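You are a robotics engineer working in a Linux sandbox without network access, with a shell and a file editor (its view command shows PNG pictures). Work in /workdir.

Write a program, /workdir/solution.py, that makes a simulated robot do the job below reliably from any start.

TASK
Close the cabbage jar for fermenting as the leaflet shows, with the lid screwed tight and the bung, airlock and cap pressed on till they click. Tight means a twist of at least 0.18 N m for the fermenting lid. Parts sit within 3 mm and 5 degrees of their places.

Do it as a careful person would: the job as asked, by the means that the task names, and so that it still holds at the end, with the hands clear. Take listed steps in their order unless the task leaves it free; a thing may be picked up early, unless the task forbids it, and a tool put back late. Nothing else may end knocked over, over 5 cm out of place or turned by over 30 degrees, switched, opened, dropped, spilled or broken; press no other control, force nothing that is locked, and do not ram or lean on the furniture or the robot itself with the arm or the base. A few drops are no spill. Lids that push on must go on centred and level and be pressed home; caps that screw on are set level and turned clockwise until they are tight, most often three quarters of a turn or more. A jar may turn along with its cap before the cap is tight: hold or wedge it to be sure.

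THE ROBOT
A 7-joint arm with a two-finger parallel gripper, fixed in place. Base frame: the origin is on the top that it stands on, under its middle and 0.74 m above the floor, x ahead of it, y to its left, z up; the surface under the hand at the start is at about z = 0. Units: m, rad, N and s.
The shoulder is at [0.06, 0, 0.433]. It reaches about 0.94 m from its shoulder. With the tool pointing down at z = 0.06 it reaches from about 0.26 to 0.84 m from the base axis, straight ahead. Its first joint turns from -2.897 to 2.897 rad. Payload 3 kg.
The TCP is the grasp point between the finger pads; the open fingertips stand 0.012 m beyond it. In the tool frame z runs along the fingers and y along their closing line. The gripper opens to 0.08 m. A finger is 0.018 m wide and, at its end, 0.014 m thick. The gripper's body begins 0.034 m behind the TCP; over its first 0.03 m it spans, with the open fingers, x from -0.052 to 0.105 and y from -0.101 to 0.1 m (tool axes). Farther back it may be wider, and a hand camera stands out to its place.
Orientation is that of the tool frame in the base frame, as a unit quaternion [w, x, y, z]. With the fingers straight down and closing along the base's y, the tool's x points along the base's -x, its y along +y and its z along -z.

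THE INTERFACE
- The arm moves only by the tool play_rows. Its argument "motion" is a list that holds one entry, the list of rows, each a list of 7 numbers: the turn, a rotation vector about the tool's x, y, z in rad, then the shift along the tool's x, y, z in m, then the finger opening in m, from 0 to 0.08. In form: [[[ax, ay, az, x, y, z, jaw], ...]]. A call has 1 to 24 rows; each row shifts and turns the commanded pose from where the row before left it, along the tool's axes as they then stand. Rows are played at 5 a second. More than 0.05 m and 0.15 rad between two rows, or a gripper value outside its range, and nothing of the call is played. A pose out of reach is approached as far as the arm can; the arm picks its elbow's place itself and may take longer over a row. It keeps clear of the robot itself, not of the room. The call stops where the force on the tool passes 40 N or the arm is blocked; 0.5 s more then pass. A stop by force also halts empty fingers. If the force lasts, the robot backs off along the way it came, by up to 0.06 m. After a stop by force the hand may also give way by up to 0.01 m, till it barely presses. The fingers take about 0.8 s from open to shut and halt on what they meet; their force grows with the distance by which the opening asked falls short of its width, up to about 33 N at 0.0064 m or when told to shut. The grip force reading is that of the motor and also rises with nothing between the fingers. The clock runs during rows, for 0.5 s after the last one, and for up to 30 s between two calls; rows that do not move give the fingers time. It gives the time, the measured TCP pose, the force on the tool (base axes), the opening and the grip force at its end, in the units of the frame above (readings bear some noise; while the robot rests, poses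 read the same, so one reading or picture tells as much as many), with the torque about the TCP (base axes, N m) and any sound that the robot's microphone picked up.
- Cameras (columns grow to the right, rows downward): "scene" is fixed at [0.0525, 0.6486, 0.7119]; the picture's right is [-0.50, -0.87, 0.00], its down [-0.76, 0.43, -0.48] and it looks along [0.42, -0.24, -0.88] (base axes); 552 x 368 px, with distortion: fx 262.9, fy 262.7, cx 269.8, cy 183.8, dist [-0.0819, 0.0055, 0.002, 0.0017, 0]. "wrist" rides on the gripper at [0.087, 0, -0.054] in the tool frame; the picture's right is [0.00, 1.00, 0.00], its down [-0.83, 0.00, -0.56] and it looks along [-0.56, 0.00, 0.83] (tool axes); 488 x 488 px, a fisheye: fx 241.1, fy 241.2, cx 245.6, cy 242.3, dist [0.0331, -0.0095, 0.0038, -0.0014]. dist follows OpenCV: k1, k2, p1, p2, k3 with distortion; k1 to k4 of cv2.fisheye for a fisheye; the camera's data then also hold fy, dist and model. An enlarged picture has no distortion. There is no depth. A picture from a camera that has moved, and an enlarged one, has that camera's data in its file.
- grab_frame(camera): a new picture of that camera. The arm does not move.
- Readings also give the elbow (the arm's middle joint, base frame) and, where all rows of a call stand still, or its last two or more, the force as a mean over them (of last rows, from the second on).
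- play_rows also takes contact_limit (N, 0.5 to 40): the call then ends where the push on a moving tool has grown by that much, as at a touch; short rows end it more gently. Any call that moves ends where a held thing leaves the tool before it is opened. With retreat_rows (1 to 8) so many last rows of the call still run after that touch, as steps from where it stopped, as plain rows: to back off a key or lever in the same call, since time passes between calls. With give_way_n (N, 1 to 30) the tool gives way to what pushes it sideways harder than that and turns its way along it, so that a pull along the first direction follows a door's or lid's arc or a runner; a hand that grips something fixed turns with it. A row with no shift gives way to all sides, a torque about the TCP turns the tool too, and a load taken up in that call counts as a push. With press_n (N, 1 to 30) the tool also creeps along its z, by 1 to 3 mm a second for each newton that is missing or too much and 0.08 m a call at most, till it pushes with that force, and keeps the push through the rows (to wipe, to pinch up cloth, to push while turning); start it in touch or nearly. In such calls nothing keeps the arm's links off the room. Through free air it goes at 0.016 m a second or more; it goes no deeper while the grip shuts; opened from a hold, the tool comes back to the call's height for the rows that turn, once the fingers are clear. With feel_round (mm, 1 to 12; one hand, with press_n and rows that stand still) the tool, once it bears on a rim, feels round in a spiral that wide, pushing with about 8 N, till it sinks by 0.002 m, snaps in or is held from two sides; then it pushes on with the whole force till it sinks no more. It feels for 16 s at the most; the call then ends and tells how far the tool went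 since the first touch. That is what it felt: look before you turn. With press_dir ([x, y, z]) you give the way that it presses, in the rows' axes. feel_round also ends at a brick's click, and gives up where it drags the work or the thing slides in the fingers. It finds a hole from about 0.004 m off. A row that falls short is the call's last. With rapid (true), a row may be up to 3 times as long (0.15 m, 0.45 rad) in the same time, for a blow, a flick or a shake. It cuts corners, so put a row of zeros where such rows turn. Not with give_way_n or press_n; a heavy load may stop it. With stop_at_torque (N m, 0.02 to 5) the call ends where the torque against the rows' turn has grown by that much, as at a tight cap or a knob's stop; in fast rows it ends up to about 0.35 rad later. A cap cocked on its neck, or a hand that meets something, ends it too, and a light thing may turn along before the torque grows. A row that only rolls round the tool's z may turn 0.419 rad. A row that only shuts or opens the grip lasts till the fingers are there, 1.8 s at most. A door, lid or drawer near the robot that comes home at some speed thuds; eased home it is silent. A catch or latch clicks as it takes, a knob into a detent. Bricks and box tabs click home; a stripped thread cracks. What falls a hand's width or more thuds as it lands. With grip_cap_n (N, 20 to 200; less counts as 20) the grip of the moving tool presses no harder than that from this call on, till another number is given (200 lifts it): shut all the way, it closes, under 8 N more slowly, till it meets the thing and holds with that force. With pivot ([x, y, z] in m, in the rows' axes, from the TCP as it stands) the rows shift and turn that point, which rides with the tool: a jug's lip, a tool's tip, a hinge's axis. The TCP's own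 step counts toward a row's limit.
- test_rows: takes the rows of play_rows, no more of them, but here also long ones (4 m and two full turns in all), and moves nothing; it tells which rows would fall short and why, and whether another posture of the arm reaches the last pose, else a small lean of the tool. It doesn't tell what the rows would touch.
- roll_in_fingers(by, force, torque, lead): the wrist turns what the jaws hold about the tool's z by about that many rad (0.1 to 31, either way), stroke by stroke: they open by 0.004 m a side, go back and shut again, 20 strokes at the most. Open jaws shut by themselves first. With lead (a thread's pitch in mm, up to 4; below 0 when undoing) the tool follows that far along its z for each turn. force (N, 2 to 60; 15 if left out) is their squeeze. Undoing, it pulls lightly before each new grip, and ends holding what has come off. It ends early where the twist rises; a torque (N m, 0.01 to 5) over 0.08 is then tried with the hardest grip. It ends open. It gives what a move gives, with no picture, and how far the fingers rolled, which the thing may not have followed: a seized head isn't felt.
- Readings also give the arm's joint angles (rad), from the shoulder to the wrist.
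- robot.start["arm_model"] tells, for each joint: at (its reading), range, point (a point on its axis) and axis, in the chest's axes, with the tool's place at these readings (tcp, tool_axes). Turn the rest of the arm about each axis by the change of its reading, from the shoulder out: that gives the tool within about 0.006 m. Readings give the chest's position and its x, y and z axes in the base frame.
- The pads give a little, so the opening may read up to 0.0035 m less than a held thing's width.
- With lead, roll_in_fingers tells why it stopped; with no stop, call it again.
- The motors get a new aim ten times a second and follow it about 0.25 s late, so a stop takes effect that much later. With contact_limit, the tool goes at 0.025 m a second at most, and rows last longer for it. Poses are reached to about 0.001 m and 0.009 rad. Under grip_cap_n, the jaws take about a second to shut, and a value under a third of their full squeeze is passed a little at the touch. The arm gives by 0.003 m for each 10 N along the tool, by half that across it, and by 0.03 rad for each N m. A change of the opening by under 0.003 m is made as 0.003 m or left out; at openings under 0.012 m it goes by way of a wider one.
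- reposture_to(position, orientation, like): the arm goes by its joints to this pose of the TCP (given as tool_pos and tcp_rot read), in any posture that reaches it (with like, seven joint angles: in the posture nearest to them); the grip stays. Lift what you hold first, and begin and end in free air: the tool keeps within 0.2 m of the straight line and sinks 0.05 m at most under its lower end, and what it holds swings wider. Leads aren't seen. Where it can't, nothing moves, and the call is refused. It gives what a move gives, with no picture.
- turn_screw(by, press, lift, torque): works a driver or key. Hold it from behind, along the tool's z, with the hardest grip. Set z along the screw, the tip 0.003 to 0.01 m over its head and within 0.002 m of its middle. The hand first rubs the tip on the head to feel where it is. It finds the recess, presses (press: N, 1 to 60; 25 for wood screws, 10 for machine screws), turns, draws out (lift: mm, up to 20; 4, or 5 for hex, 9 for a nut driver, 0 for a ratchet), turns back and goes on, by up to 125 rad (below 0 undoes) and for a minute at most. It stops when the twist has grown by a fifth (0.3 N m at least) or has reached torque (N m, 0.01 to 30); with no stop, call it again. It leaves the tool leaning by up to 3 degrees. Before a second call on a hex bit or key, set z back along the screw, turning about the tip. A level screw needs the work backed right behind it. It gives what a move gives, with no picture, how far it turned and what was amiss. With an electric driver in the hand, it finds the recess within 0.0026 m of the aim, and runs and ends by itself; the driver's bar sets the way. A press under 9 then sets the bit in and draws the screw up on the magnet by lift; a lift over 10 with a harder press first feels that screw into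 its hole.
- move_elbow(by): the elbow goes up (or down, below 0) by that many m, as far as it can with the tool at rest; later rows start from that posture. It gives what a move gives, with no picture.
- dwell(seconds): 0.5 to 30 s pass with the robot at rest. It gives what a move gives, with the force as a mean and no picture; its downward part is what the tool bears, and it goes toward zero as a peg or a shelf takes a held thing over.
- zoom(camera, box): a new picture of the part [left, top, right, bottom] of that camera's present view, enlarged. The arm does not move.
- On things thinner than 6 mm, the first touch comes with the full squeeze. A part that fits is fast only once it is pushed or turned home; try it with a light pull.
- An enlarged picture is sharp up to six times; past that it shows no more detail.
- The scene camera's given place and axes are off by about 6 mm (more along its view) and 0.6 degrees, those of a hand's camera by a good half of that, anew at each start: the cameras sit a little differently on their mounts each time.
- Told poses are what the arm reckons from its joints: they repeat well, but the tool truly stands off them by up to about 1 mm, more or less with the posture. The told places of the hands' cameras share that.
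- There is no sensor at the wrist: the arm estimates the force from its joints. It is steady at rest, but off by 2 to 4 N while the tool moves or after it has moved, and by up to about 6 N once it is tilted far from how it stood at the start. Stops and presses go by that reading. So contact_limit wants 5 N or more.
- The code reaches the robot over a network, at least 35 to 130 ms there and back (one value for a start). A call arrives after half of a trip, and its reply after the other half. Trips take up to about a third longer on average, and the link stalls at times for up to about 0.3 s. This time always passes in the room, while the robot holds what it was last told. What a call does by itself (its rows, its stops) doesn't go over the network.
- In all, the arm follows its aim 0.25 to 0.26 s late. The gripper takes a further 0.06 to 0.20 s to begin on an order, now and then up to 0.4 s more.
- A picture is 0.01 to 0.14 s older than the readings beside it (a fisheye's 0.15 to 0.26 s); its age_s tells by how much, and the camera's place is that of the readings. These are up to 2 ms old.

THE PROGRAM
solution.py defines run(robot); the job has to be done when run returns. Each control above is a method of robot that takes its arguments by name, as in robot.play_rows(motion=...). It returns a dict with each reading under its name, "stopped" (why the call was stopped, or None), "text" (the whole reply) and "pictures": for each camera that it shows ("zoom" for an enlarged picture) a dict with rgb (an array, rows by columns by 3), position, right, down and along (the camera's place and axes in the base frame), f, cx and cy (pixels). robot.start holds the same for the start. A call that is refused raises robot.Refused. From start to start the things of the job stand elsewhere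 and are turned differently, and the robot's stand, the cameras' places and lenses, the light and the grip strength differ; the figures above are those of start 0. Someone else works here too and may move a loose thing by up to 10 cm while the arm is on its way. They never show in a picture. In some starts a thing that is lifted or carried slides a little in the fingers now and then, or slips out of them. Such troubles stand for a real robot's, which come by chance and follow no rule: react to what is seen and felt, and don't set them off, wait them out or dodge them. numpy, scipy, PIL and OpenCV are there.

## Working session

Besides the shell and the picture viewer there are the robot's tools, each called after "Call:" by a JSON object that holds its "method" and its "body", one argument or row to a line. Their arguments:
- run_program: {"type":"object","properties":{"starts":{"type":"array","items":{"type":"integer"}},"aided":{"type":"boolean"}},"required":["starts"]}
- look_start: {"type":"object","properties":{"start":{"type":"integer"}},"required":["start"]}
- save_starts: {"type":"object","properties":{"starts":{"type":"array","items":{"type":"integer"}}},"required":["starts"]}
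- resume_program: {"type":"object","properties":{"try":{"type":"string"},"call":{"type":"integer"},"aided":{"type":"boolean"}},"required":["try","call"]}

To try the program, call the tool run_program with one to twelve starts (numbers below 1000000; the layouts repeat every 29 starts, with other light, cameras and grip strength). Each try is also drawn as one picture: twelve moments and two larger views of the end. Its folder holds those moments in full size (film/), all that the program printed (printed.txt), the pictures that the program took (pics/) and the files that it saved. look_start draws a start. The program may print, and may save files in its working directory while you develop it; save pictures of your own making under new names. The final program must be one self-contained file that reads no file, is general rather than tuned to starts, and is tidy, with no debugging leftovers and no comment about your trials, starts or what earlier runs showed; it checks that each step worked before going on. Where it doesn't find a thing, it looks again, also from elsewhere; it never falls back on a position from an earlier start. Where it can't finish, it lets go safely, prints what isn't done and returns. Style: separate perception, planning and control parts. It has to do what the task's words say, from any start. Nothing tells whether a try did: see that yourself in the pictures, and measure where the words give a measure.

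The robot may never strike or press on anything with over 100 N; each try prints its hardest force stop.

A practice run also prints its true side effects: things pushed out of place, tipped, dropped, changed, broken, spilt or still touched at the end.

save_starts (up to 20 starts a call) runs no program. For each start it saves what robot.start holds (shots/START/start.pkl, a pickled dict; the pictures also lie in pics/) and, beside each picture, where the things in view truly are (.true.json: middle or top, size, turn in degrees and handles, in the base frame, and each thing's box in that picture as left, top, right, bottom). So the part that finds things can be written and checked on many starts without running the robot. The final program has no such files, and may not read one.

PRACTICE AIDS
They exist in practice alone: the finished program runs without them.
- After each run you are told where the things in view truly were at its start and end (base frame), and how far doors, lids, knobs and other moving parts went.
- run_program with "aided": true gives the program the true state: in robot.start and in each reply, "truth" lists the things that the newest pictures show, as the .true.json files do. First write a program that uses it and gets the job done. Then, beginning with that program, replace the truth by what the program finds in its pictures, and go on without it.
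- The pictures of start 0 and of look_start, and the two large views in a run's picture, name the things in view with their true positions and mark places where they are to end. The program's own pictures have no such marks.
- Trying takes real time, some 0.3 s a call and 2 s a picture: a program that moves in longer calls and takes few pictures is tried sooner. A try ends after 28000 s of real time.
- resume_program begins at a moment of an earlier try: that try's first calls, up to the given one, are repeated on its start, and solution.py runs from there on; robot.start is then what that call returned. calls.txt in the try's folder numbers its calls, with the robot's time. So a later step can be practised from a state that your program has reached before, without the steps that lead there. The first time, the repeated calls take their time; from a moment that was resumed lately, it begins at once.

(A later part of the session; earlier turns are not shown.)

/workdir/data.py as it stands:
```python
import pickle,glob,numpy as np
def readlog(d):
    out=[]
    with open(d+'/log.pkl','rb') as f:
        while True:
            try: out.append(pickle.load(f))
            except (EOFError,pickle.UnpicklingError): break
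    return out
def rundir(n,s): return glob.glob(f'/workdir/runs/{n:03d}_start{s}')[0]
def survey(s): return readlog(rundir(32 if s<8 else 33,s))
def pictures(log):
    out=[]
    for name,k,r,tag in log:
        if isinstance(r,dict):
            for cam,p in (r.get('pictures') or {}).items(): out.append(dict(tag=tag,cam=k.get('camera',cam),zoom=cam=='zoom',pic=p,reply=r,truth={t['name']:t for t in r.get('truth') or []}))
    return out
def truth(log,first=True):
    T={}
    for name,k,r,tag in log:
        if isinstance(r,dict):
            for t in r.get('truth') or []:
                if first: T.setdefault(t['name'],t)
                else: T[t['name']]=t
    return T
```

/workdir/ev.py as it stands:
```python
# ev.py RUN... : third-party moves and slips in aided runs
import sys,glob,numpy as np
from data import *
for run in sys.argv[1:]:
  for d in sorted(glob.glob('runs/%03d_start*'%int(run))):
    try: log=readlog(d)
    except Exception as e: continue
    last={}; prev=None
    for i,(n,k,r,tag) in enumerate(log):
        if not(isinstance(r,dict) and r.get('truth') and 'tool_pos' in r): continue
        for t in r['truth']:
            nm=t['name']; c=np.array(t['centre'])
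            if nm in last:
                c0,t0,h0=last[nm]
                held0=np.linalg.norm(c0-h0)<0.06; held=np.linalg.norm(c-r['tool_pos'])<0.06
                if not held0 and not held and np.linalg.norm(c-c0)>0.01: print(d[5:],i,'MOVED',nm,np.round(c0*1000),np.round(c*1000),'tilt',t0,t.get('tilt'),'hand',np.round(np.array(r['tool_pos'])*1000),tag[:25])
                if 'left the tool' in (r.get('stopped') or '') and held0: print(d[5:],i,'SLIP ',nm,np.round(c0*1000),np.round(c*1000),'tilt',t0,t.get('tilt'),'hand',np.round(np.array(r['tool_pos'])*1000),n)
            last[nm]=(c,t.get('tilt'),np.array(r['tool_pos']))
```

```bash
cd /workdir && cat src/21_find.py src/40_arm.py
```

```text
def best(fits, least):
    """The fit with the highest score, if that is at least the given one."""
    return max((fit for fit in fits if fit.score >= least), key=lambda fit: fit.score, default=None)


def find_holder(view):
    """The jar's holder, sought around every patch of shredded cabbage."""
    fits = []
    for place, _ in blobs(view, KRAUT, 0.08, 0.008, wood_around=0):
        for yaw in np.arange(4) * np.pi / 8:
            guess = Pose(flat(place), turn(Z * yaw))
            fits.append(match([view], HOLDER, guess, on_table(0.012, 0.15), screens=GLASS.at(guess)))
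    return best([fit for fit in fits if fit.share > 0.25], 0.42)


def sighting(view, shape, guess, spread, **options):
    """A shape's outline, the pixels where the view shows it, and their weights; or None."""
    fit = match([view], shape, guess, spread, **options)
    if fit.edges < 0.5:
        return None
    outline = Outline(view, shape, fit.pose, options.get("screens", ()))
    offset, contrast = view.find_edges(outline.pixels, outline.normals, 2)
    return outline, outline.pixels + offset[:, None] * outline.normals, np.clip(contrast / 8, 0, 1)


def calibrate(holder, holder_views, open_hand_views):
    """Fits the hand camera's mounting error and the holder's pose together, to the holder from
    different sides and to the finger pads. Returns the holder's pose, or None if they disagree."""
    far = [sighting(view, HOLDER, holder, (0.006, 0.006, 0.004, 0.015, 0.015, 0.03), screens=GLASS.at(holder))
           for view in holder_views]
    near = [sighting(view.unscreened(), OPEN_PADS, view.tool, (0.003, 0.003, 0.005, 0.01, 0.01, 0.01), axes=view.told.R)
            for view in open_hand_views]
    far, near = list(filter(None, far)), list(filter(None, near))
    if len(far) < 2 or not near:
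        return None
    spread = np.r_[0.003, 0.003, 0.005, [0.006] * 3, 0.02, 0.02, 0.001, 0.1]

    def holder_at(state):
        return holder.turned(Z * state[9]) + state[6:9]

    def misses(state, sightings):
        return np.concatenate([
            ((outline.view.project(pose @ outline.points, state[:6]) - seen) * outline.normals).sum(1) * weight
            for outline, seen, weight in sightings
            for pose in [holder_at(state) if sightings is far else outline.view.tool]])

    state = least_squares(lambda s: np.r_[misses(s * spread, far), misses(s * spread, near), 0.5 * s],
                          np.zeros(10), loss="soft_l1", f_scale=0.5).x * spread
    note("calibrated", len(far), len(near), [np.median(abs(misses(state, group))) for group in (far, near)])
    if max(np.median(abs(misses(state, group))) for group in (far, near)) > 0.8:
        return None
    holder_views[0].camera.error = state[:6]
    return holder_at(state)


def is_round(lean):
    """Whether a part at this lean looks the same from all sides."""
    return np.sin(lean) < 0.3


def seeker(view, part, pose, spread, screens):
    """A matcher for a part that has slid on the table by about spread."""
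    yaw_spread = 0 if is_round(pose.lean) else min(0.3, 60 * spread)
    return Matcher([view], part.shape, pose, on_table(spread, yaw_spread), pivot=part.middle(pose), screens=screens)


def follow(view, part, pose, spread, screens=()):
    """Finds a part on the table again, within about spread of where it was."""
    return seeker(view, part, pose, spread, screens).search().refine().result()


def fit_rests(view, part, place, rests, screens, yaw=0.0):
    """Fits of a part near a place, for each of the given ways of resting there."""
    fits = []
    for lean, _ in rests:
        yaws = (0.0,) if is_round(lean) else yaw + np.arange(8) * np.pi / 4
        seekers = [seeker(view, part, part.resting(place, lean, angle), 0.2 * part.radius + 0.004, screens).search()
                   for angle in yaws]
        fits += [matcher.refine().result() for matcher in sorted(seekers, key=lambda matcher: -matcher.merit)[:3]]
    return fits


def rated(view, part, pose, screens):
    """How well a part fits at a pose, allowing for small errors in the camera's place."""
    slack = (0.001, 0.001, 0.001, 0.015, 0.015, 0.015)
    fit = Matcher([view], part.shape, pose, slack, pivot=part.middle(pose), screens=screens).refine().result()
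    return replace(fit, pose=pose)


def find_part(view, part, rests, screens=()):
    """Every place on the table where the view seems to show the part."""
    area = 0.0022 if part is AIRLOCK else np.pi * (part.radius ** 2 - 0.6 * part.offset ** 2)
    fits = [best(fit_rests(view, part, place, rests, screens, yaw), 0.45)
            for place, yaw in blobs(view, part.shape.colour, min(part.height / 2, 0.017), area)
            if view.shows(place, screens)]
    return [fit for fit in fits if fit and fit.share > 0.4]


def find_block(view):
    """The drying block, sought around every small dark spot that could be one of its holes."""
    fits = []
    for place, _ in blobs(view, SHADOW, 0.022, 0.00015):
        for yaw in np.arange(16) * np.pi / 8:
            guess = Pose(flat(place) + 0.035 * heading(yaw), turn(Z * yaw))
            fits.append(Matcher([view], BLOCK, guess, on_table(0.001, 0.12), pivot=place).search())
    fits = sorted(fits, key=lambda matcher: -matcher.merit)[:3]
    fits = [matcher.refine().result() for matcher in fits]
    return next((fit.pose for fit in fits if fit.share > 0.6 and fit.edges > 0.9), None)


class TableTop:
    """A plan of the places where some view showed bare wood."""

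    CELL, HALF = 0.01, 110

    def __init__(self):
        ticks = np.arange(-self.HALF, self.HALF + 1) * self.CELL
        self.cells = np.stack([*np.meshgrid(ticks, ticks), np.zeros((len(ticks),) * 2)], -1)
        self.wood = np.zeros(self.cells.shape[:2], np.float32)

    def add(self, view):
        self.wood = np.maximum(self.wood, sample(view.likeness(WOOD, 1), view.project(self.cells)))

    def _read(self, plan, points):
        return sample(plan, points[..., :2] / self.CELL + self.HALF)

    def bare(self, points):
        return self._read(self.wood, points)

    def room(self, points):
        """The distance from each point to the nearest place that was not seen bare."""
        return self._read(np.float32(ndimage.distance_transform_edt(self.wood > 0.4) * self.CELL), points)

    def edge(self, place, way):
        """A pose on the edge of the table that lies roughly this way from a place; x points outwards."""
        cells, marks = self.cells[self.wood > 0.5] - place, np.arange(0, 0.4, self.CELL)
        yaws = bearing(way) + np.linspace(-0.6, 0.6, 61)
        counts = np.array([np.histogram(cells @ heading(yaw), marks)[0] for yaw in yaws], float)
        drops = ndimage.correlate1d(counts, (1, 1, 1, -1, -1, -1), mode="nearest")
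        i, j = np.unravel_index(drops.argmax(), drops.shape)
        return Pose(place + marks[j] * heading(yaws[i]), turn(Z * yaws[i]))

    def doubt_reader(self):
        """A function that gives 1 for low points over wide patches that were not seen bare."""
        covered = ndimage.binary_opening(self.wood < 0.4, np.ones((8, 8)))
        plan = ndimage.binary_dilation(covered, iterations=3).astype(np.float32)
        return lambda points: self._read(plan, points) * (points[..., 2] < 0.16)


def find_leaflet(views, table):
    """The leaflet: paper colour on its face, no wood under it, and wood around its foot."""
    across, up = np.meshgrid(np.linspace(-0.19, 0.19, 7), np.linspace(0.05, 0.95, 4))
    face = np.stack([across, 0.0965 * (up - 1), 0.265 * up], -1).reshape(-1, 3)
    ends = [(side * 0.23, y, 0) for side in (-1, 1) for y in (-0.08, -0.04, 0, 0.04)]
    apron = np.r_[[(x, -0.115, 0) for x in across[0]], ends]

    def score(states):
        axes = turn(states[:, 2:] * Z).transpose(0, 2, 1)
        on_face, around = (points @ axes + flat(states)[:, None] for points in (face, apron))
        paper, count = 0, 8
        for view in views:
            pixels = view.project(on_face)
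            paper = paper + sample(view.likeness(LEAFLET.colour, 2) - view.likeness(WOOD, 2), pixels).sum(1)
            count = count + view.contains(pixels).sum(1)
        return 0.5 * paper / count + table.bare(around).mean(1) - table.bare(flat(on_face)).mean(1)

    random = np.random.default_rng(0)
    states = random.uniform((-0.9, -0.9, -np.pi), (0.9, 0.9, np.pi), (150000, 3))
    foot, front = flat(states), 0.13 * heading(states[:, 2] - np.pi / 2)
    states = states[(table.bare(foot + front) > 0.5) & (table.bare(foot + 0.5 * front) < 0.5)]
    for step in 0.03 * 0.6 ** np.arange(6):
        if not len(states):
            return None
        states = states[np.argsort(-score(states))[:20]]
        states = np.r_[states, np.repeat(states, 40, 0) + random.normal(size=(40 * len(states), 3)) * (step, step, 4 * step)]
    state = states[score(states).argmax()]
    guess = Pose(flat(state), turn(Z * state[2]))
    fits = [match([view], LEAFLET, guess, on_table(0.008, 0.03)) for view in views]
    fit = best([fit for fit in fits if fit.share > 0.4], 0.35)
    return fit.pose if fit else guess if score(state[None])[0] > 0.7 else None


def locate(views, part, rests, screens=()):
    """The pose on the table where the views best agree that the part rests, or None."""
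    places = []
    fits = [fit for view in views for fit in find_part(view, part, rests, screens)]
    for fit in sorted(fits, key=lambda fit: fit.pixel):
        if all(norm(fit.pose.p - other.pose.p) > 0.02 for other in places):
            places.append(fit)
    for fit in places:
        seen = [fit] + [follow(view, part, fit.pose, 0.006, screens) for view in views
                        if view.shows(part.middle(fit.pose), screens)]
        fit.edges, fit.colour = np.average([(other.edges, other.colour) for other in seen], 0,
                                           [other.share / other.pixel for other in seen])
    fit = best(places, 0.48)
    return fit and fit.pose


def find_in_hand(view, part, hold, play=0.0005):
    """The tool's pose in the frame of the part between its fingers, or None if the part is gone."""
    tool, sway = view.tool, 0.04 if part.offset else 0.01
    fit = match([view], part.shape, tool @ hold.inverse(), (0.003, play, 0.003, sway, 0.08, sway),
                axes=tool.R, pivot=tool.p)
    note("in hand", part.name, fit, "shift", (tool.local(fit.pose.p) - hold.inverse().p) * 1000, "turn", np.degrees(turn_vector(tool.R.T @ fit.pose.R @ hold.R)))
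    return fit.pose.inverse() @ tool if fit.edges > 0.45 else None


def find_on_jar(views, part, seat):
    """The pose of a part at or somewhat above its seat, from views from different sides."""
    spread = (0.0012, 0.0012, 0.0012, 0.02, 0.02, 0)
    fit = match(views, part.shape, seat, spread)
    note("on jar", part.name, fit, seat.inverse() @ fit.pose)
    if fit.score < 0.6:
        rises = np.arange(0.006, part.mouth - part.seat + 0.006, 0.006)
        fit = best([match(views, part.shape, seat + Z * rise, np.multiply(spread, 3)) for rise in rises],
                   fit.score + 0.08) or fit
        note("on jar, wider", part.name, fit, seat.inverse() @ fit.pose)
    return fit.pose if fit.edges > 0.4 and fit.colour > 0.15 else None


class World:
    """What is known about the things on the table."""

    def __init__(self):
        self.holder = self.neck = self.leaflet = self.block = self.wall = None
        self.loose, self.last_seen = {}, {}
        self.fitted = {}
        self.table = TableTop()

    def fixtures(self):
        placed = ((LEAFLET, self.leaflet), (BLOCK, self.block), (HOLDER, self.holder), (WALL, self.wall))
        return STAND + [solid for shape, pose in placed if pose for solid in shape.at(pose)]

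    def jar(self):
        stack = [solid for part, pose in self.fitted.items() for solid in part.shape.at(pose)]
        return GLASS.at(self.holder) + stack if self.holder else []

    def obstacles(self, but=None):
        return self.fixtures() + [solid for part, pose in self.loose.items() if part is not but
                                  for solid in part.shape.at(pose)]

    def screens(self):
        return self.fixtures() + self.jar()

    def seat(self, part):
        """Where the part belongs: upright, on the axis of the part that carries it."""
        below = self.fitted.get(part.base)
        place = below @ (Z * part.base.height) if below else self.neck.p
        return Pose(place).at_height(part.seat)

    def see_neck(self, views):
        """Measures the jar's own axis; the jar has some play in its holder."""
        guess = Pose(flat(self.holder.p))
        fit = match(views, NECK, guess, (0.001, 0.001, 0.0005, 0, 0, 0))
        note("neck", fit, guess.inverse() @ fit.pose)
        self.neck = fit.pose if fit.edges > 0.35 else self.neck or guess

    def centred(self, part):
        """Whether a part on the jar stands upright on its axis, at most its play too high."""
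        pose, seat = self.fitted[part], self.seat(part)
        return norm(flat(pose.p - seat.p)) < part.slack and pose.lean < 0.06 and pose.p[2] - seat.p[2] < part.play

    def seated(self, part):
        return self.centred(part) and self.fitted[part].p[2] < part.seat + 0.0025

    def study(self, views, wanted):
        """Takes in wide views: drops what is no longer in its place, and seeks what is missing.
        Returns whether any part turned out to be elsewhere."""
        before = dict(self.loose)
        for view in views:
            self.table.add(view)
            self._verify(view)
        self.leaflet = self.leaflet or find_leaflet(views, self.table)
        if self.leaflet:
            place, across = self.leaflet.p, self.leaflet.R[:, 1]
            self.wall = self.table.edge(place, across * np.sign(across @ (place - self.holder.p)))
        for view in views:
            self.block = self.block or find_block(view)
        for part in wanted:
            rests = part.rests if part in self.last_seen else part.rests[:1]
            pose = self.loose.get(part) or locate(views, part, rests, self.screens())
            if pose:
                self.loose[part] = self.last_seen[part] = pose
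        return before != self.loose

    def _verify(self, view):
        for part, pose in list(self.loose.items()):
            screens = self.obstacles(but=part) + self.jar()
            if (pose.p[2] < 0.05 and view.pixel_size(pose.p) < 0.0026
                    and Outline(view, part.shape, pose, screens).share > 0.8):
                fit = follow(view, part, pose, 0.003, screens)
                if fit.score < 0.35:
                    note("gone", part.name, fit)
                    del self.loose[part]

    def look_again(self, view, part):
        """The exact pose of a loose part from a close view, or None if it is no longer there."""
        pose, screens = self.loose.pop(part), self.screens()
        same = follow(view, part, pose, 0.005, screens)
        others = fit_rests(view, part, part.middle(same.pose), part.rests, screens)
        same, *others = (rated(view, part, fit.pose, screens) for fit in [same] + others)
        note("close look", part.name, same, *["%.1f" % fit.pose.lean + _fmt(fit) for fit in others if fit.score > 0.5])
        fit = best(others, same.score + 0.03) or same
        if fit.edges < 0.6:
            return None
        self.loose[part] = fit.pose
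        return fit.pose


# ======================================================================================
# Control
# ======================================================================================

class Arm:
    """The robot's motion calls, in terms of poses. Every move starts from the measured pose."""

    GIVE = 0.0003  # of the arm along the tool, for each newton

    def __init__(self, robot):
        self.robot, self.reading = robot, robot.start
        self.jaw = 0.08          # the opening that the rows ask for
        self.clicked = False     # a snap was heard, and no pop after it
        self.slipped = False     # since the last grip, the robot has told of a thing leaving the fingers
        self.at_rest = True
        self.lag = np.zeros(3)   # how far the last short move ended from its goal
        self.trim = Pose()       # from the reading to the pose that the latest picture gave

    @property
    def _told(self):
        quaternion = np.roll(self.reading["tcp_rot"], -1)
        return Pose(self.reading["tool_pos"], Rotation.from_quat(quaternion).as_matrix())

    @property
    def pose(self):
        return self._told @ self.trim

    def align(self, pose):
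        """Takes a better value for the present pose."""
        self.trim = self._told.inverse() @ pose

    @property
    def joints(self):
        return np.array(self.reading["joint angles"])

    @property
    def opening(self):
        return self.reading["opening"]

    @property
    def pull(self):
        """The downward force on the tool."""
        return -self.reading["wrist_force"][2]

    def _read(self, reply, watch_load=True):
        self.reading, self.at_rest, self.lag = reply, False, np.zeros(3)
        for sound in re.findall("snap|click|pop", str(reply.get("heard"))):
            self.clicked = sound != "pop"
        if watch_load and "left the tool" in (reply["stopped"] or ""):
            self.slipped = True
            raise Trouble("it slipped out of the fingers")
        return reply["stopped"]

    def _row(self, start, end):
        return [*turn_vector(start.R.T @ end.R).tolist(), *start.local(end.p).tolist(), float(self.jaw)]

    def _rows_through(self, poses):
        return [self._row(*pair) for pair in zip([self.pose] + poses, poses)]

    def _rows(self, goal, step):
        start = self.pose + -self.lag / 2
        shift, angle = start.gap(goal)
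        shares = np.linspace(0, 1, 2 + int(max(shift / step, angle / 0.14)))
        poses = [start.towards(goal, share) for share in shares]
        return [self._row(*pair) for pair in zip(poses, poses[1:])]

    def _still(self, count):
        return [self._row(Pose(), Pose())] * count

    def _play(self, rows, **options):
        """Plays rows; returns why they were stopped, if they were."""
        for first in range(0, len(rows), 24):
            stopped = self._read(self.robot.play_rows(motion=[rows[first:first + 24]], **options))
            if stopped:
                return stopped
        return None

    def rest(self):
        if not self.at_rest:
            self._read(self.robot.dwell(seconds=0.5))
            self.at_rest = True

    def can_follow(self, poses):
        text = self.robot.test_rows(motion=[self._rows_through(poses)])["text"]
        if "every row is in reach" not in text: note("test_rows", text)
        return "every row is in reach" in text

    def jump(self, pose, posture):
        """Goes by the joints, through free air. Returns False if the robot finds no way."""
        try:
            stopped = self._read(self.robot.reposture_to(
                position=pose.p.tolist(), like=posture.tolist(),
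                orientation=np.roll(Rotation.from_matrix(pose.R).as_quat(), 1).tolist()))
        except self.robot.Refused as e:
            note("refused", pose.p, str(e))
            return False
        if stopped:
            raise Trouble(f"the arm stopped on its way ({stopped})")
        return True

    def move(self, goal, step=0.03):
        short = self.pose.gap(goal)[0] < 0.005
        stopped = self._play(self._rows(goal, step))
        if stopped or self.pose.gap(goal)[0] > 0.01:
            raise Trouble(f"the hand did not get where it was sent ({stopped or 'out of reach'})")
        self.lag = (self.pose.p - goal.p) * short

    def settle(self, goal):
        """Moves, and corrects what a press or the friction of the joints leaves over."""
        for _ in range(6):
            self.move(goal)
            if self.pose.gap(goal)[0] < 0.0005:
                return

    def feel(self, goal, limit, step=0.01):
        """Moves slowly until the goal or a touch. Returns whether it was stopped."""
        return bool(self._play(self._rows(goal, step), contact_limit=limit))

    def grip(self, opening):
        """Opens or shuts the fingers. A soft thing that gives in the grip is not a slip."""
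        self.jaw, self.slipped = opening, False
        for _ in range(2):
            if not self._read(self.robot.play_rows(motion=[self._still(1)]), watch_load=False):
                return

    def _downward(self, force):
        return {"press_n": force, "press_dir": (-self.pose.R[2]).tolist()}

    def press(self, force, **options):
        self._play(self._still(8), **self._downward(force), **options)

    def ease_off(self):
        """Takes back the depth by which the arm's aim lies under the tool after a press."""
        self._play([self._row(self.pose, self.pose + Z * max(0.0, -self.pull) * self.GIVE)])

    def twist(self, poses, press, torque):
        """Goes through poses while pressing down. Returns whether the torque stopped it."""
        return bool(self._play(self._rows_through(poses), stop_at_torque=torque, **self._downward(press)))

    def sweep(self, poses):
        if self._play(self._rows_through(poses)):
            raise Trouble("the hand touched something as it turned")


class Eyes:
    """Takes pictures and wraps them as views."""

    def __init__(self, robot, arm):
        self.robot, self.arm = robot, arm
        self.cameras = {"wrist": Camera(), "scene": Camera()}
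        self.first = {name: self._wide_view(name, robot.start["pictures"][name]) for name in self.cameras}

    def _view(self, name, picture):
        body = HAND_BODY[:2] if name == "wrist" else HAND_BODY
        hand = [solid.moved(self.arm.pose) for solid in body + fingers(self.arm.opening)]
        view = View(picture, self.cameras[name], hand)
        if name == "wrist":
            self.arm.align(view.tool)
        return view

    def _wide_view(self, name, picture):
        view = self._view(name, picture)
        view.learn_wood()
        return view

    def wide(self, name="wrist"):
        self.arm.rest()
        return self._wide_view(name, self.robot.grab_frame(camera=name)["pictures"][name])

    def close(self, point, radius):
        """An enlarged view from the hand of everything within radius of a point."""
        self.arm.rest()
        lens = copy.copy(self.first["wrist"])
        lens.told = self.arm.pose @ CAMERA
        half = np.clip(radius / lens.pixel_size(point), lens.size[0] / 12, lens.size[0] / 3)
        middle = np.clip(lens.project(point), half, lens.size - half)
        box = np.r_[middle - half, middle + half].round().astype(int).tolist()
        return self._view("wrist", self.robot.zoom(camera="wrist", box=box)["pictures"]["zoom"])
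```

```bash
cd /workdir && cat src/20_see.py; for f in dev.py devnote.py devrun.py res.py xs.py x6.py x7.py n.sh ed.py; do echo "### $f"; cat $f; done
```

```text
# ======================================================================================
# Perception
# ======================================================================================

class Camera:
    """What this start has taught about a camera: its mounting error and its colour cast."""

    def __init__(self):
        self.error = np.zeros(6)
        self.wood_seen = []

    @property
    def wood(self):
        return np.median(self.wood_seen, 0) if self.wood_seen else np.array([0.24, -0.45, 4.95])


class View:
    """A picture with its geometry. hand lists the robot's own solids in front of it."""

    def __init__(self, picture, camera, hand=()):
        self.camera, self.hand = camera, list(hand)
        axes = np.transpose([picture["right"], picture["down"], picture["along"]])
        self.told = Pose(picture["position"], Rotation.from_matrix(axes).as_matrix())
        self.focal = np.array([picture["f"], picture.get("fy", picture["f"])], float)
        self.centre = np.array([picture["cx"], picture["cy"]], float)
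        self.fisheye = picture.get("model") == "fisheye"
        self.dist = np.array(picture.get("dist", np.zeros(5)), float)
        self.rgb = np.ascontiguousarray(picture["rgb"], np.uint8)
        self.size = np.array(self.rgb.shape[1::-1])
        red, green, blue = np.moveaxis(np.log(cv2.GaussianBlur(
            self.rgb.astype(np.float32), (0, 0), 0.6) + 6), 2, 0)
        self.tint = np.stack([red - green, blue - green, green], -1)
        self.cache = {}

    def learn_wood(self):
        woody = ((self.tint > (0.12, -0.9, 4.0)) & (self.tint < (0.5, -0.22, 6.0))).all(-1)
        if woody.mean() > 0.05:
            self.camera.wood_seen.append(np.median(self.tint[woody], 0))

    def pose(self, error=None):
        error = self.camera.error if error is None else error
        return self.told @ Pose(error[:3], turn(error[3:]))

    @property
    def eye(self):
        return self.pose().p

    @property
    def tool(self):
        """The pose of the tool that carries the camera; steadier than the arm's own reading."""
        return self.told @ CAMERA.inverse()

    def unscreened(self):
        """This view, for looking at the hand itself."""
        view = copy.copy(self)
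        view.hand = []
        return view

    def pixel_size(self, point):
        """The length at a point that one pixel spans."""
        return norm(point - self.eye) / self.focal[0]

    def project(self, points, error=None):
        """Pixel coordinates; far outside the picture for points that the lens cannot see."""
        local = self.pose(error).local(points)
        across = np.maximum(norm(local[..., :2]), 1e-9)
        angle = np.arctan2(across, local[..., 2])
        if self.fisheye:
            bent = angle * np.polyval([*self.dist[::-1], 1], angle ** 2)
            plane = local[..., :2] * (bent / across)[..., None]
        else:
            plane = local[..., :2] / np.maximum(local[..., 2:], 1e-6)
            if self.dist.any():
                k1, k2, p1, p2, k3 = self.dist
                r2 = (plane ** 2).sum(-1, keepdims=True)
                plane = (plane * (1 + r2 * (k1 + r2 * (k2 + r2 * k3)) + 2 * (plane @ (p2, p1))[..., None])
                         + r2 * (p2, p1))
        return np.where((angle < 1.06)[..., None], plane * self.focal + self.centre, -1e4)

    def at_height(self, pixels, z):
        """The points at height z that the pixels look at (NaN above the horizon)."""
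        plane = ((np.reshape(pixels, (-1, 2)) - self.centre) / self.focal)[:, None]
        undistort = cv2.fisheye.undistortPoints if self.fisheye else cv2.undistortPoints
        plane = undistort(plane, np.eye(3), self.dist)[:, 0]
        pose = self.pose()
        rays = np.c_[plane, np.ones(len(plane))] @ pose.R.T
        length = np.where(rays[:, 2] < -0.05, (z - pose.p[2]) / np.minimum(rays[:, 2], -0.05), np.nan)
        return pose.p + rays * length[:, None]

    def contains(self, pixels, border=2):
        return ((pixels >= border) & (pixels <= self.size - 1 - border)).all(-1)

    def shows(self, points, screens=()):
        """Whether the points are in the picture, and behind neither the hand nor a screen."""
        shown, eye = self.contains(self.project(points)), self.eye
        for solid in [*self.hand, *screens]:
            shown &= ~solid.hides(points, eye)
        return shown

    def _cached(self, key, make):
        if key not in self.cache:
            self.cache[key] = make()
        return self.cache[key]

    def likeness(self, colour, blur=0):
        """How well each pixel matches a colour range, 0 to 1."""
        def make():
            if blur:
                return cv2.GaussianBlur(self.likeness(colour), (0, 0), blur)
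            low, high = np.transpose(colour) + self.camera.wood
            depth = np.minimum(self.tint - low, high - self.tint) / (0.06, 0.08, 0.25)
            return np.clip(depth + 0.5, 0, 1).min(-1).astype(np.float32)
        return self._cached((colour, blur), make)

    @property
    def lab(self):
        return self._cached("lab", lambda: cv2.GaussianBlur(
            cv2.cvtColor(self.rgb, cv2.COLOR_RGB2LAB) * np.float32([0.6, 1, 1]), (0, 0), 0.8))

    def edge_field(self, blur):
        """Saturated structure tensor (xx, xy, yy), spread out so that near misses score."""
        def make():
            if blur:
                return cv2.GaussianBlur(self.edge_field(0), (0, 0), blur) * np.float32(np.sqrt(blur))
            gx, gy = (cv2.Sobel(self.lab, -1, *order, scale=1 / 8) for order in ((1, 0), (0, 1)))
            tensor = np.stack([(a * b).sum(-1) for a, b in ((gx, gx), (gx, gy), (gy, gy))], -1)
            return tensor / (tensor[..., :1] + tensor[..., 2:] + 16)
        return self._cached(("edges", blur), make)

    def find_edges(self, pixels, normals, reach):
        """Offset along each normal to the best edge within reach, and that edge's contrast."""
        ticks = np.arange(-reach - 1.5, reach + 1.51, 0.5)
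        line = pixels[:, None] + ticks[None, :, None] * normals[:, None]
        side = (normals[:, ::-1] * (1, -1))[:, None]
        profile = sum(sample(self.lab, line + k * side) for k in (-1.5, 0, 1.5)) / 3
        step = norm(profile[:, 4:] - profile[:, :-4])
        before, here, after, ticks = step[:, :-2], step[:, 1:-1], step[:, 2:], ticks[3:-3]
        merit = (np.minimum(here, 20) * ((here >= before) & (here > after))
                 * np.exp(-0.5 * (ticks / (0.7 * reach)) ** 2))
        pick = np.arange(len(pixels)), merit.argmax(1)
        a, b, c = before[pick], here[pick], after[pick]
        offset = ticks[pick[1]] + 0.25 * (a - c) / np.minimum(a - 2 * b + c, -1e-6)
        found = merit[pick] > 0
        return np.where(found, offset, 0), np.where(found, b, 0)


def sample(image, pixels):
    """Bilinear lookup for any array of pixel coordinates; zero outside the picture."""
    points = np.reshape(pixels, (-1, 2)).astype(np.float32)
    padded = np.resize(points, (len(points) // 1024 + 1, 1024, 2))
    values = cv2.remap(image, padded, None, cv2.INTER_LINEAR).reshape(-1, *image.shape[2:])
    return values[:len(points)].reshape(*np.shape(pixels)[:-1], *image.shape[2:])


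class Outline:
    """The points of a shape's edges that a view shows, in the shape's own frame."""

    def __init__(self, view, shape, pose, screens=()):
        eye = pose.local(view.eye)
        lines = shape.lines + [line for solid in shape.solids for line in self._flanks(solid, eye)]
        points, tangents = (np.concatenate(column) for column in zip(*lines))
        sight = unit(eye - points)
        across = unit(np.cross(tangents, sight))
        way = np.linspace(0, 2, 81)[None, 1:, None] ** 2 * shape.size / 2 * sight[:, None]
        open_to_eye = distance(shape.solids, points[:, None] + way).min(1) > -3e-4
        through = np.concatenate([way, -way], 1)
        covered = [distance(shape.solids, (points + side * 0.0015 * across)[:, None] + through).min(1) < 0
                   for side in (1, -1)]
        across[covered[0]] *= -1
        border = covered[0] != covered[1]
        keep = open_to_eye & view.shows(pose @ points, screens)
        self.share = keep.sum() / max(open_to_eye.sum(), 1)
        self.view, self.colour, self.points, self.border = view, shape.colour, points[keep], border[keep]
        self.pixels = view.project(pose @ self.points)
        along = unit(view.project(pose @ (points + 1e-4 * tangents)[keep]) - self.pixels)
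        outward = view.project(pose @ (points + 1e-4 * across)[keep]) - self.pixels
        self.normals = along[:, ::-1] * (1, -1)
        self.normals *= np.where((self.normals * outward).sum(1) < 0, -1, 1)[:, None]

    @staticmethod
    def _flanks(solid, eye):
        if not isinstance(solid, Tube) or solid.half[2] < 0.0035 or norm(eye[:2]) < 1.05 * solid.radius:
            return []
        heights = np.linspace(-0.8, 0.8, int(solid.half[2] / 0.001))[:, None] * solid.half[2] * Z
        spread = np.arccos(solid.radius / norm(eye[:2]))
        return [(solid.pose @ (solid.radius * heading(bearing(eye) + side * spread) + heights),
                 np.tile(Z, (len(heights), 1))) for side in (1, -1)]

    def edge_score(self, pixels, blur):
        nx, ny = self.normals.T
        weights = np.stack([nx * nx, 2 * nx * ny, ny * ny], -1)
        return (sample(self.view.edge_field(blur), pixels) * weights).sum(-1).mean(-1)

    def colour_score(self, pixels, blur, depth):
        """The shape's colour just inside its border, less that just outside."""
        if self.colour is None or not self.border.any():
            return np.zeros(pixels.shape[:-2])
        likeness, pixels = self.view.likeness(self.colour, blur), pixels[..., self.border, :]
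        step = depth * self.normals[self.border]
        return (sample(likeness, pixels - step) - sample(likeness, pixels + step)).mean(-1)


@dataclass
class Fit:
    pose: Pose
    pixel: float           # size of a pixel at the shape
    edges: float = 0.0     # share of the outline that lies on an edge in the picture
    colour: float = 0.0    # contrast of the shape's colour across its border
    share: float = 0.0     # share of the outline that nothing hides

    @property
    def score(self):
        return (self.edges + self.colour) / 2


class Matcher:
    """Fits a shape to one or more views, starting from a guess.

    spread gives the guess's uncertainty as three shifts and three turns, in the given axes and
    about the given pivot; a zero holds that freedom fixed.
    """

    def __init__(self, views, shape, guess, spread, axes=None, pivot=None, screens=()):
        self.views, self.shape, self.screens = views, shape, screens
        self.frame = Pose(guess.p if pivot is None else pivot, axes)
        self.guess = self.frame.inverse() @ guess
        self.spread = np.array(spread, float)
        self.pixel = views[0].pixel_size(guess.p)
        self.state, self.merit = np.zeros(6), 0.0

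    @property
    def pose(self):
        change = self.state * self.spread
        return self.frame @ Pose(change[:3], turn(change[3:])) @ self.guess

    def _outlines(self):
        outlines = (Outline(view, self.shape, self.pose, self.screens) for view in self.views)
        return [outline for outline in outlines if len(outline.points) > 10]

    def _pixels(self, outline, states):
        change = states * self.spread
        points = (self.guess @ outline.points) @ turn(change[:, 3:]).transpose(0, 2, 1)
        return outline.view.project(self.frame @ (points + change[:, None, :3]))

    def _likeness(self, outline, states, blur):
        pixels = self._pixels(outline, states)
        return outline.edge_score(pixels, blur) + outline.colour_score(pixels, blur, 1.5 * blur)

    def _misses(self, outline, reach):
        """For each outline point: how it moves with the state, its nearest edge, and the contrast."""
        pixels = self._pixels(outline, self.state + np.r_[np.zeros((1, 6)), 0.01 * np.eye(6)])
        slopes = ((pixels[1:] - pixels[0]) * outline.normals).sum(-1).T / 0.01
        return slopes, *outline.view.find_edges(pixels[0], outline.normals, np.ceil(reach))

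    def search(self):
        """Random search from coarse to fine, on colour and edges."""
        stride = self.spread * np.repeat((1, self.shape.size / 2), 3) / self.pixel
        random, reach, outlines = np.random.default_rng(0), stride.max(), self._outlines()
        count = min(60 * 2 ** np.count_nonzero(stride > 0.2 * reach), 700)
        while reach > 0.7 and outlines:
            blur = 2 ** int(np.clip(np.log2(reach / 2), 0, 3))
            states = random.normal(size=(count, 6)) * np.minimum(1, reach / np.maximum(stride, 1e-9))
            states = self.state + states * (stride > 0) * (np.arange(count) > 0)[:, None]
            score = np.mean([self._likeness(outline, states, blur) for outline in outlines], 0)
            score -= 0.006 * (states ** 2).sum(1)
            self.state, self.merit = states[score.argmax()], score.max()
            reach /= 2.2
        return self

    def refine(self):
        """Robust least squares on the distances to the nearest edges."""
        slack = max(0.6, 1.5e-4 / self.pixel)
        for reach in (5 * slack, 3 * slack):
            outlines = self._outlines()
            for _ in range(3 if outlines else 0):
                misses = [self._misses(outline, reach) for outline in outlines]
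                slopes, offset, contrast = map(np.concatenate, zip(*misses))
                step = np.zeros(6)
                for _ in range(3):
                    weight = np.clip(contrast / 8, 0, 1) / (1 + ((offset - slopes @ step) / slack) ** 2)
                    weighted = slopes.T * weight * 40 / len(weight) / slack ** 2
                    step = np.linalg.solve(weighted @ slopes + np.eye(6), weighted @ offset - self.state)
                self.state = self.state + step
        return self

    def result(self):
        slack, ratings = max(1.0, 4e-4 / self.pixel), []
        for outline in self._outlines():
            offset, contrast = outline.view.find_edges(outline.pixels, outline.normals, np.ceil(2 * slack))
            ratings.append(((np.clip(contrast / 3 - 0.7, 0, 1) * (abs(offset) <= slack)).mean(),
                            outline.colour_score(outline.pixels, 0, max(1.5, 0.001 / self.pixel)), outline.share))
        return Fit(self.pose, self.pixel, *(np.mean(ratings, 0) if ratings else ()))


def match(*args, **options):
    return Matcher(*args, **options).search().refine().result()


def on_table(shift, turn_spread=0.0):
    """The spread of something that can only slide and turn on the table."""
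    return (shift, shift, 0, 0, 0, turn_spread)


def blobs(view, colour, z, area, wood_around=0.3):
    """Patches of a colour that have about the given area, if they lie at height z, and wood
    around them. Gives each one's place and the heading of its longest extent."""
    mask = cv2.morphologyEx((view.likeness(colour) > 0.5).astype(np.uint8), cv2.MORPH_CLOSE, np.ones((3, 3)))
    count, labels, stats, centres = cv2.connectedComponentsWithStats(mask)
    found = []
    for label, place in zip(range(1, count), view.at_height(centres, z)[1:]):
        if not norm(flat(place)) < 1.15:
            continue
        pixel = view.pixel_size(place)
        if stats[label, 4] < 8 or not 0.15 < stats[label, 4] * pixel ** 2 / area < 4:
            continue
        if not view.shows(place):
            continue
        rows, columns = np.nonzero(labels == label)
        pixels = np.c_[columns, rows].astype(np.float32)
        hull = cv2.convexHull(pixels)[:, 0]
        around = hull + unit(hull - centres[label]) * max(3, 0.008 / pixel)
        around = np.linspace(around, np.roll(around, 1, 0), 4).reshape(-1, 2)
        if sample(view.likeness(WOOD), around).mean() < wood_around:
            continue
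        points = view.at_height(pixels[::len(pixels) // 300 + 1], z)
        if np.isfinite(points).all():
            direction = np.linalg.eigh(np.cov(points.T))[1][:, -1]
            found.append((view.at_height((hull.min(0) + hull.max(0)) / 2, z)[0], bearing(direction)))
    return found
### dev.py


# ---- development logging (not part of the final program)
import pickle as _pickle, time as _time
class Logged:
    def __init__(s, robot):
        s._r = robot; s.start = robot.start; s.Refused = robot.Refused; s.log = [('start', {}, robot.start, '')]; s.T = {}; s.tag = ''; s.n = 0
        s._upd(robot.start); s._f = open('log.pkl', 'wb'); _pickle.dump(s.log[0], s._f)
    def _upd(s, r):
        for t in r.get('truth') or []: s.T[t['name']] = t
    def __getattr__(s, name):
        fn = getattr(s._r, name)
        def call(**k):
            s.n += 1
            try: r = fn(**k)
            except s.Refused as e:
                _pickle.dump((name, k, 'REFUSED ' + str(e), s.tag), s._f); s._f.flush(); raise
            s._upd(r); _pickle.dump((name, k, r, s.tag), s._f); s._f.flush()
            return r
        return call
_out = open('dev.txt', 'w')
import builtins as _b
def print(*a):
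    _b.print(*a, file=_out, flush=True)
### devnote.py


def _fmt(x):
    if isinstance(x, Fit): return '<e%.2f c%.2f s%.2f>' % (x.edges, x.colour, x.share)
    if isinstance(x, Pose): return '(%s | %s)' % (' '.join('%.1f' % v for v in x.p * 1000), ' '.join('%.1f' % v for v in np.degrees(x.axis)))
    if isinstance(x, Route): return '[cost %.2f goal %s yaw %.0f tilt %.0f tw %.1f %s q %s]' % (x.cost, np.round(x.goal.p * 1000), np.degrees(bearing(x.goal.R[:, 0])), np.degrees(slant_of(x.goal)), x.twist, 'direct' if x.direct else 'REGRIP', np.round(x.posture, 1))
    if isinstance(x, (float, np.floating)): return '%.4g' % x
    if isinstance(x, np.ndarray): return '[%s]' % ' '.join('%g' % v for v in np.round(x.ravel(), 4 if abs(x).max() < 0.05 else 2))
    return str(x)
def note(*a):
    R = globals().get('_R')
    if R: R.tag = ' '.join(map(_fmt, a[:2]))
    print('  .', R.n if R else '', *map(_fmt, a))
### devrun.py

import io as _io
_KEEP = {k: v for k, v in list(globals().items()) if isinstance(v, (Part, Shape))}
_KEEP.update({'STAND%d' % i: s for i, s in enumerate(STAND)})
def _dump(job, path):
    ids = {id(v): k for k, v in _KEEP.items()}; ids[id(job.arm.robot)] = 'robot'
    class P(_pickle.Pickler):
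        def persistent_id(s, o):
            if isinstance(o, type) and o.__module__ == __name__: return 'class:' + o.__name__
            return ids.get(id(o))
    for v in job.eyes.first.values(): v.cache = {}
    with open(path, 'wb') as f: P(f).dump(job)
    r = job.arm.reading; _pickle.dump((r['time'], r['tool_pos'], r['joint angles']), open(path + '.meta', 'wb'))
def _load(path, robot):
    class U(_pickle.Unpickler):
        def persistent_load(s, k): return robot if k == 'robot' else globals()[k[6:]] if k.startswith('class:') else _KEEP[k]
    job = U(open(path, 'rb')).load(); job.arm.at_rest = False
    return job
if 'Job' in globals():
    _complete = Job.complete
    def _c(job, part):
        _dump(job, 'ckpt_%s.pkl' % part.name.split()[-1]); return _complete(job, part)
    Job.complete = _c
_run = run
def run(robot):
    import traceback, time
    robot = Logged(robot)
    globals()['_R'] = robot
    t0 = time.process_time()
    try: _run(robot)
    except Exception:
        print(traceback.format_exc()); _b.print('CRASH', traceback.format_exc()[-600:])
    note('cpu', time.process_time() - t0)
    _b.print(*[l.strip()[:110] for l in open('dev.txt') if not l.startswith('  .')][-6:], sep='\n')
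### res.py

def _resume(robot):
    import glob
    t, p = robot.start['time'], robot.start['tool_pos']
    best_ = None
    for path in sorted(glob.glob('/workdir/runs/*/ckpt_*.pkl'), reverse=True):
        try: meta = _pickle.load(open(path + '.meta', 'rb'))
        except Exception: continue
        d = abs(meta[0] - t) / 1000 + norm(np.array(meta[1]) - p) + 0.01 * norm(np.array(meta[2]) - robot.start['joint angles'])
        if best_ is None or d < best_[0]: best_ = d, path
    note('resume from', best_, t)
    job = _load(best_[1], robot)
    job.arm.reading = robot.start
    job.arm.slipped = False; job.planner.mishaps = []
    name = best_[1].split('ckpt_')[1][:-4]
    return job, [part for part in PARTS[[p.name.split()[-1] for p in PARTS].index(name):]]
### xs.py

def _shower(robot, arm, names):
    p0 = arm.pose
    def show(*tag):
        T = {k.split()[-1]: v for k, v in robot.T.items()}
        note(*tag, (arm.pose.p - p0.p) * 1000, 'o%.1f' % (arm.opening * 1000), arm.reading['wrist_force'], *['%s %s y%.0f t%s' % (k, [round(x * 1000) for x in T[k]['centre']], T[k]['yaw'], T[k]['tilt']) for k in names if k in T], arm.reading.get('heard') or '')
    return show
### x6.py

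def run(robot):
    job, todo = _resume(robot)
    job.planner.jar_routes = {}
    try:
        while todo:
            note("=====", todo[0].name)
            job.complete(todo[0])
            todo.pop(0)
        print("The jar is closed.")
    except Trouble as trouble:
        print(f"Stopped: {trouble}. Not done: {', '.join(part.name for part in todo)}.")
### x7.py

def _flipper(job, show, part, rests):
    normal, cost = part.rests, Planner._hold_cost
    def hc(self, part, hold):
        r = best_release(part, hold); return 2.5 * (1 + r.rank + 0.8 * r.risk)
    try:
        Planner._hold_cost = hc; part.rests = rests
        for _ in range(3):
            if abs(job.world.loose[part].lean - rests[0][0]) < .05: break
            job.take(part); show('taken')
            tp = Planner.to_part
            Planner.to_part = lambda s, p, pose, n=0: tp(s, p, pose)
            try: job.put_down()
            finally: Planner.to_part = tp
            show('put down, expect', job.world.loose[part].lean)
    finally: Planner._hold_cost = cost; part.rests = normal
    for _ in range(4):
        direct = job.take(part); show('taken', direct)
        job.put_down(); show('put down, expect', job.world.loose[part].lean)
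        if job.world.loose[part].lean < 0.1: break
def run(robot):
    import traceback
    job, todo = _resume(robot); job.planner.jar_routes = {}
    for part, rests in [(BELL, ((ON_HEAD, .35), (ON_SIDE, .4), (0., .2))), (CAP, ((ON_HEAD, .8), (ON_SIDE, .3), (0., .2))),
                        (BUNG, ((ON_HEAD, .5), (ON_SIDE, .2), (1.065, .3), (0., .2))), (SEAL, ((ON_HEAD, 1.4), (0., .2))), (DISC, ((2.149, .6), (0., .2)))]:
        note('=====', part.name)
        show = _shower(robot, job.arm, [part.name.split()[-1]])
        try: _flipper(job, show, part, rests)
        except Trouble as e:
            print('TROUBLE', e); show('trouble'); job.recover(part)
### n.sh
#!/bin/bash
# n.sh RUN START [pattern to drop]
grep -v -E "${3:-route \[cost 0.4[0-9] }" runs/$(printf %03d $1)_start$2/dev.txt | cut -c1-190
### ed.py
def sub(f,a,b,n=1):
    f='/workdir/src/'+{'head':'00_head','things':'10_things','see':'20_see','find':'21_find','kin':'30_kin','plan':'31_plan','arm':'40_arm','job':'50_job'}[f]+'.py'
    s=open(f).read(); assert s.count(a)>=1,(f,a); assert n==0 or s.count(a)==1,('many',f,a); open(f,'w').write(s.replace(a,b))
def between(f,a,b,new):
    f='/workdir/src/'+{'head':'00_head','things':'10_things','see':'20_see','find':'21_find','kin':'30_kin','plan':'31_plan','arm':'40_arm','job':'50_job'}[f]+'.py'
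    s=open(f).read(); i=s.index(a); j=s.index(b,i) if b else len(s); open(f,'w').write(s[:i]+new+s[j:])
```

```bash
cd /workdir && ./n.sh 55 4 | sed -n '/=====/,$p' | tail -60 | cut -c1-170; python ev.py 55 | head -30
```

```text
  . 0 ===== lid
  . 0 route [cost 1.05 goal [331. 525.  40.] yaw 165 tilt 0 tw 0.0 direct q [1.1 0.2 0.  2.  0.  0.9 1.4]]
  . 8 close look lid <e0.91 c0.65 s1.00>
  . 8 correction 0.001442 0 0.05
  . 12 gripped lid 0.0439 28.1 [-0.0003 0.0009 -0.0003]
  . 14 route [cost 1.27 goal [256. 260. 170.] yaw 60 tilt 0 tw 5.2 direct q [ 0.4 -0.6  0.5  2.8  0.4  1.  -3.5]]
  . 20 in hand lid <e0.83 c0.54 s0.90> shift [-0.21 0.27 -0.78] turn [-0.03 -0.05 -0]
  . 24 at mouth [0.26 0.02 23.38] 0.002054
  . 25 lowered [-0.54 -0.48 7.98] [-1.6, -2.1, -5.0] False
  . 26 twist 2.357 False 5.677 [-0.1, -0.02, 0.08] 0.0439
  . 27 twist 2.348 False 2.975 [-0.1, 0.25, 0.17] 0.0433
  . 28 twist 0.5279 False 2.576 [-0.04, 0.13, 0.14] 0.0433
  . 33 in hand lid <e0.91 c0.56 s0.89> shift [-0.4 -0.17 -0.2] turn [-0.32 0.23 0]
  . 38 settled [-0.43 -0.06 0.2]
  . 39 gripped again [-0.76 -0.22 0.4] 0.0433 28.3 [1.4, 2.0, -4.2]
  . 40 twist 2.356 False 1.106 [-0.33, 0.27, 0.11] 0.0431
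  . 41 twist 2.092 True -1.294 [-0.1, 0.26, 0.02] 0.0433
  . 42 twist 0.02828 True -1.395 [0.09, -0.13, 0.13] 0.0433
  . 45 route [cost 0.67 goal [256. 261. 343.] yaw -45 tilt 0 tw 0.0 direct q [ 0.9 -0.6  0.   2.9  0.   0.8 -1.4]]
  . 48 route [cost 0.67 goal [256. 261. 343.] yaw 135 tilt 0 tw 0.0 direct q [ 0.9 -0.6  0.   2.9  0.   0.8  1.7]]
  . 51 on jar lid <e0.93 c0.79 s1.00> (-0.6 0.7 -0.6 | -0.1 -0.1 57.3)
  . 51 ===== bung
  . 51 route [cost 6.23 goal [102. 226.  28.] yaw -90 tilt 40 tw 0.0 REGRIP q [ 1.4 -0.3  0.   2.6 -0.1  1.5 -0.1]]
  . 59 close look bung <e0.94 c0.99 s0.91>
  . 59 correction 0.000474 0 0.002377
  . 63 gripped bung 0.0222 2.3 [-0.0004 -0.0002 0.0005]
  . 73 route [cost 0.97 goal [121. 494.  25.] yaw 45 tilt 0 tw 0.0 direct q [ 1.4 -0.   0.   2.4  0.   0.8 -2.5]]
  . 81 close look bung <e0.01 c0.00 s1.00>
  . 85 route [cost 0.98 goal [147. 437.  25.] yaw 75 tilt 0 tw 0.0 direct q [ 1.4 -0.2  0.   2.5  0.   0.8 -3.1]]
  . 93 close look bung <e0.40 c0.88 s1.00>
  . 93 correction 0.005932 0 0.05
  . 97 gripped bung 0.022 3 [-0 0.0003 0]
  . 99 route [cost 1.10 goal [255. 261. 188.] yaw 120 tilt 0 tw -1.8 direct q [ 0.9 -0.5  0.1  2.8  0.   0.9  1.9]]
  . 105 in hand bung <e0.42 c0.59 s0.82> shift [-7.83 0.11 3.76] turn [-0.03 -13.36 -0]
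bung: the bung does not show between the fingers
  . 106 in hand bung <e0.40 c0.64 s0.83> shift [-7.41 0.11 3.46] turn [-0.04 -13.07 -0]
  . 108 route [cost 0.67 goal [256. 261. 343.] yaw -45 tilt 0 tw 0.0 direct q [ 0.9 -0.6  0.   2.9  0.   0.8 -1.4]]
  . 111 route [cost 0.67 goal [256. 261. 343.] yaw 135 tilt 0 tw 0.0 direct q [ 0.9 -0.6  0.   2.9  0.   0.8  1.7]]
  . 114 on jar bung <e0.27 c0.57 s1.00> (-0.1 0.5 0.7 | 0.1 0.0 57.3)
  . 114 on jar, wider bung <e0.27 c0.57 s1.00> (-0.1 0.5 0.7 | 0.1 0.0 57.3)
  . 117 route [cost 0.81 goal [311. 336. 400.] yaw 82 tilt -6 tw 0.0 direct q [ 1.8 -0.4 -0.8  2.4 -0.4  1.1 -3.3]]
  . 126 route [cost 0.81 goal [ 36. 419. 400.] yaw 122 tilt -6 tw 0.0 direct q [ 2.5 -0.4 -0.8  2.4 -0.4  1.1 -3.3]]
  . 133 route [cost 0.81 goal [469.  95. 400.] yaw 42 tilt -6 tw 0.0 direct q [ 1.1 -0.4 -0.8  2.4 -0.4  1.1 -3.3]]
  . 139 route [cost 0.81 goal [ 434. -191.  400.] yaw 2 tilt -6 tw 0.0 direct q [ 0.4 -0.4 -0.8  2.4 -0.4  1.1 -3.3]]
  . 145 route [cost 0.81 goal [ 223. -387.  400.] yaw -38 tilt -6 tw 0.0 direct q [-0.3 -0.4 -0.8  2.4 -0.4  1.1 -3.3]]
bung: the bung is nowhere to be seen
  . 156 route [cost 0.81 goal [311. 336. 400.] yaw 82 tilt -6 tw 0.0 direct q [ 1.8 -0.4 -0.8  2.4 -0.4  1.1 -3.3]]
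  . 165 route [cost 0.81 goal [ 36. 419. 400.] yaw 122 tilt -6 tw 0.0 direct q [ 2.5 -0.4 -0.8  2.4 -0.4  1.1 -3.3]]
bung: the hand finds no clear way
bung: the hand finds no clear way
bung: the hand finds no clear way
Stopped: the bung could not be put on. Not done: bung, airlock, bell, cap.
  . 174 cpu 21.75
055_start4 79 MOVED rubber bung [121. 494.  11.] [150. 438.  12.] tilt 0 64 hand [122. 494.  81.] route [cost 0.97 goal [12
```

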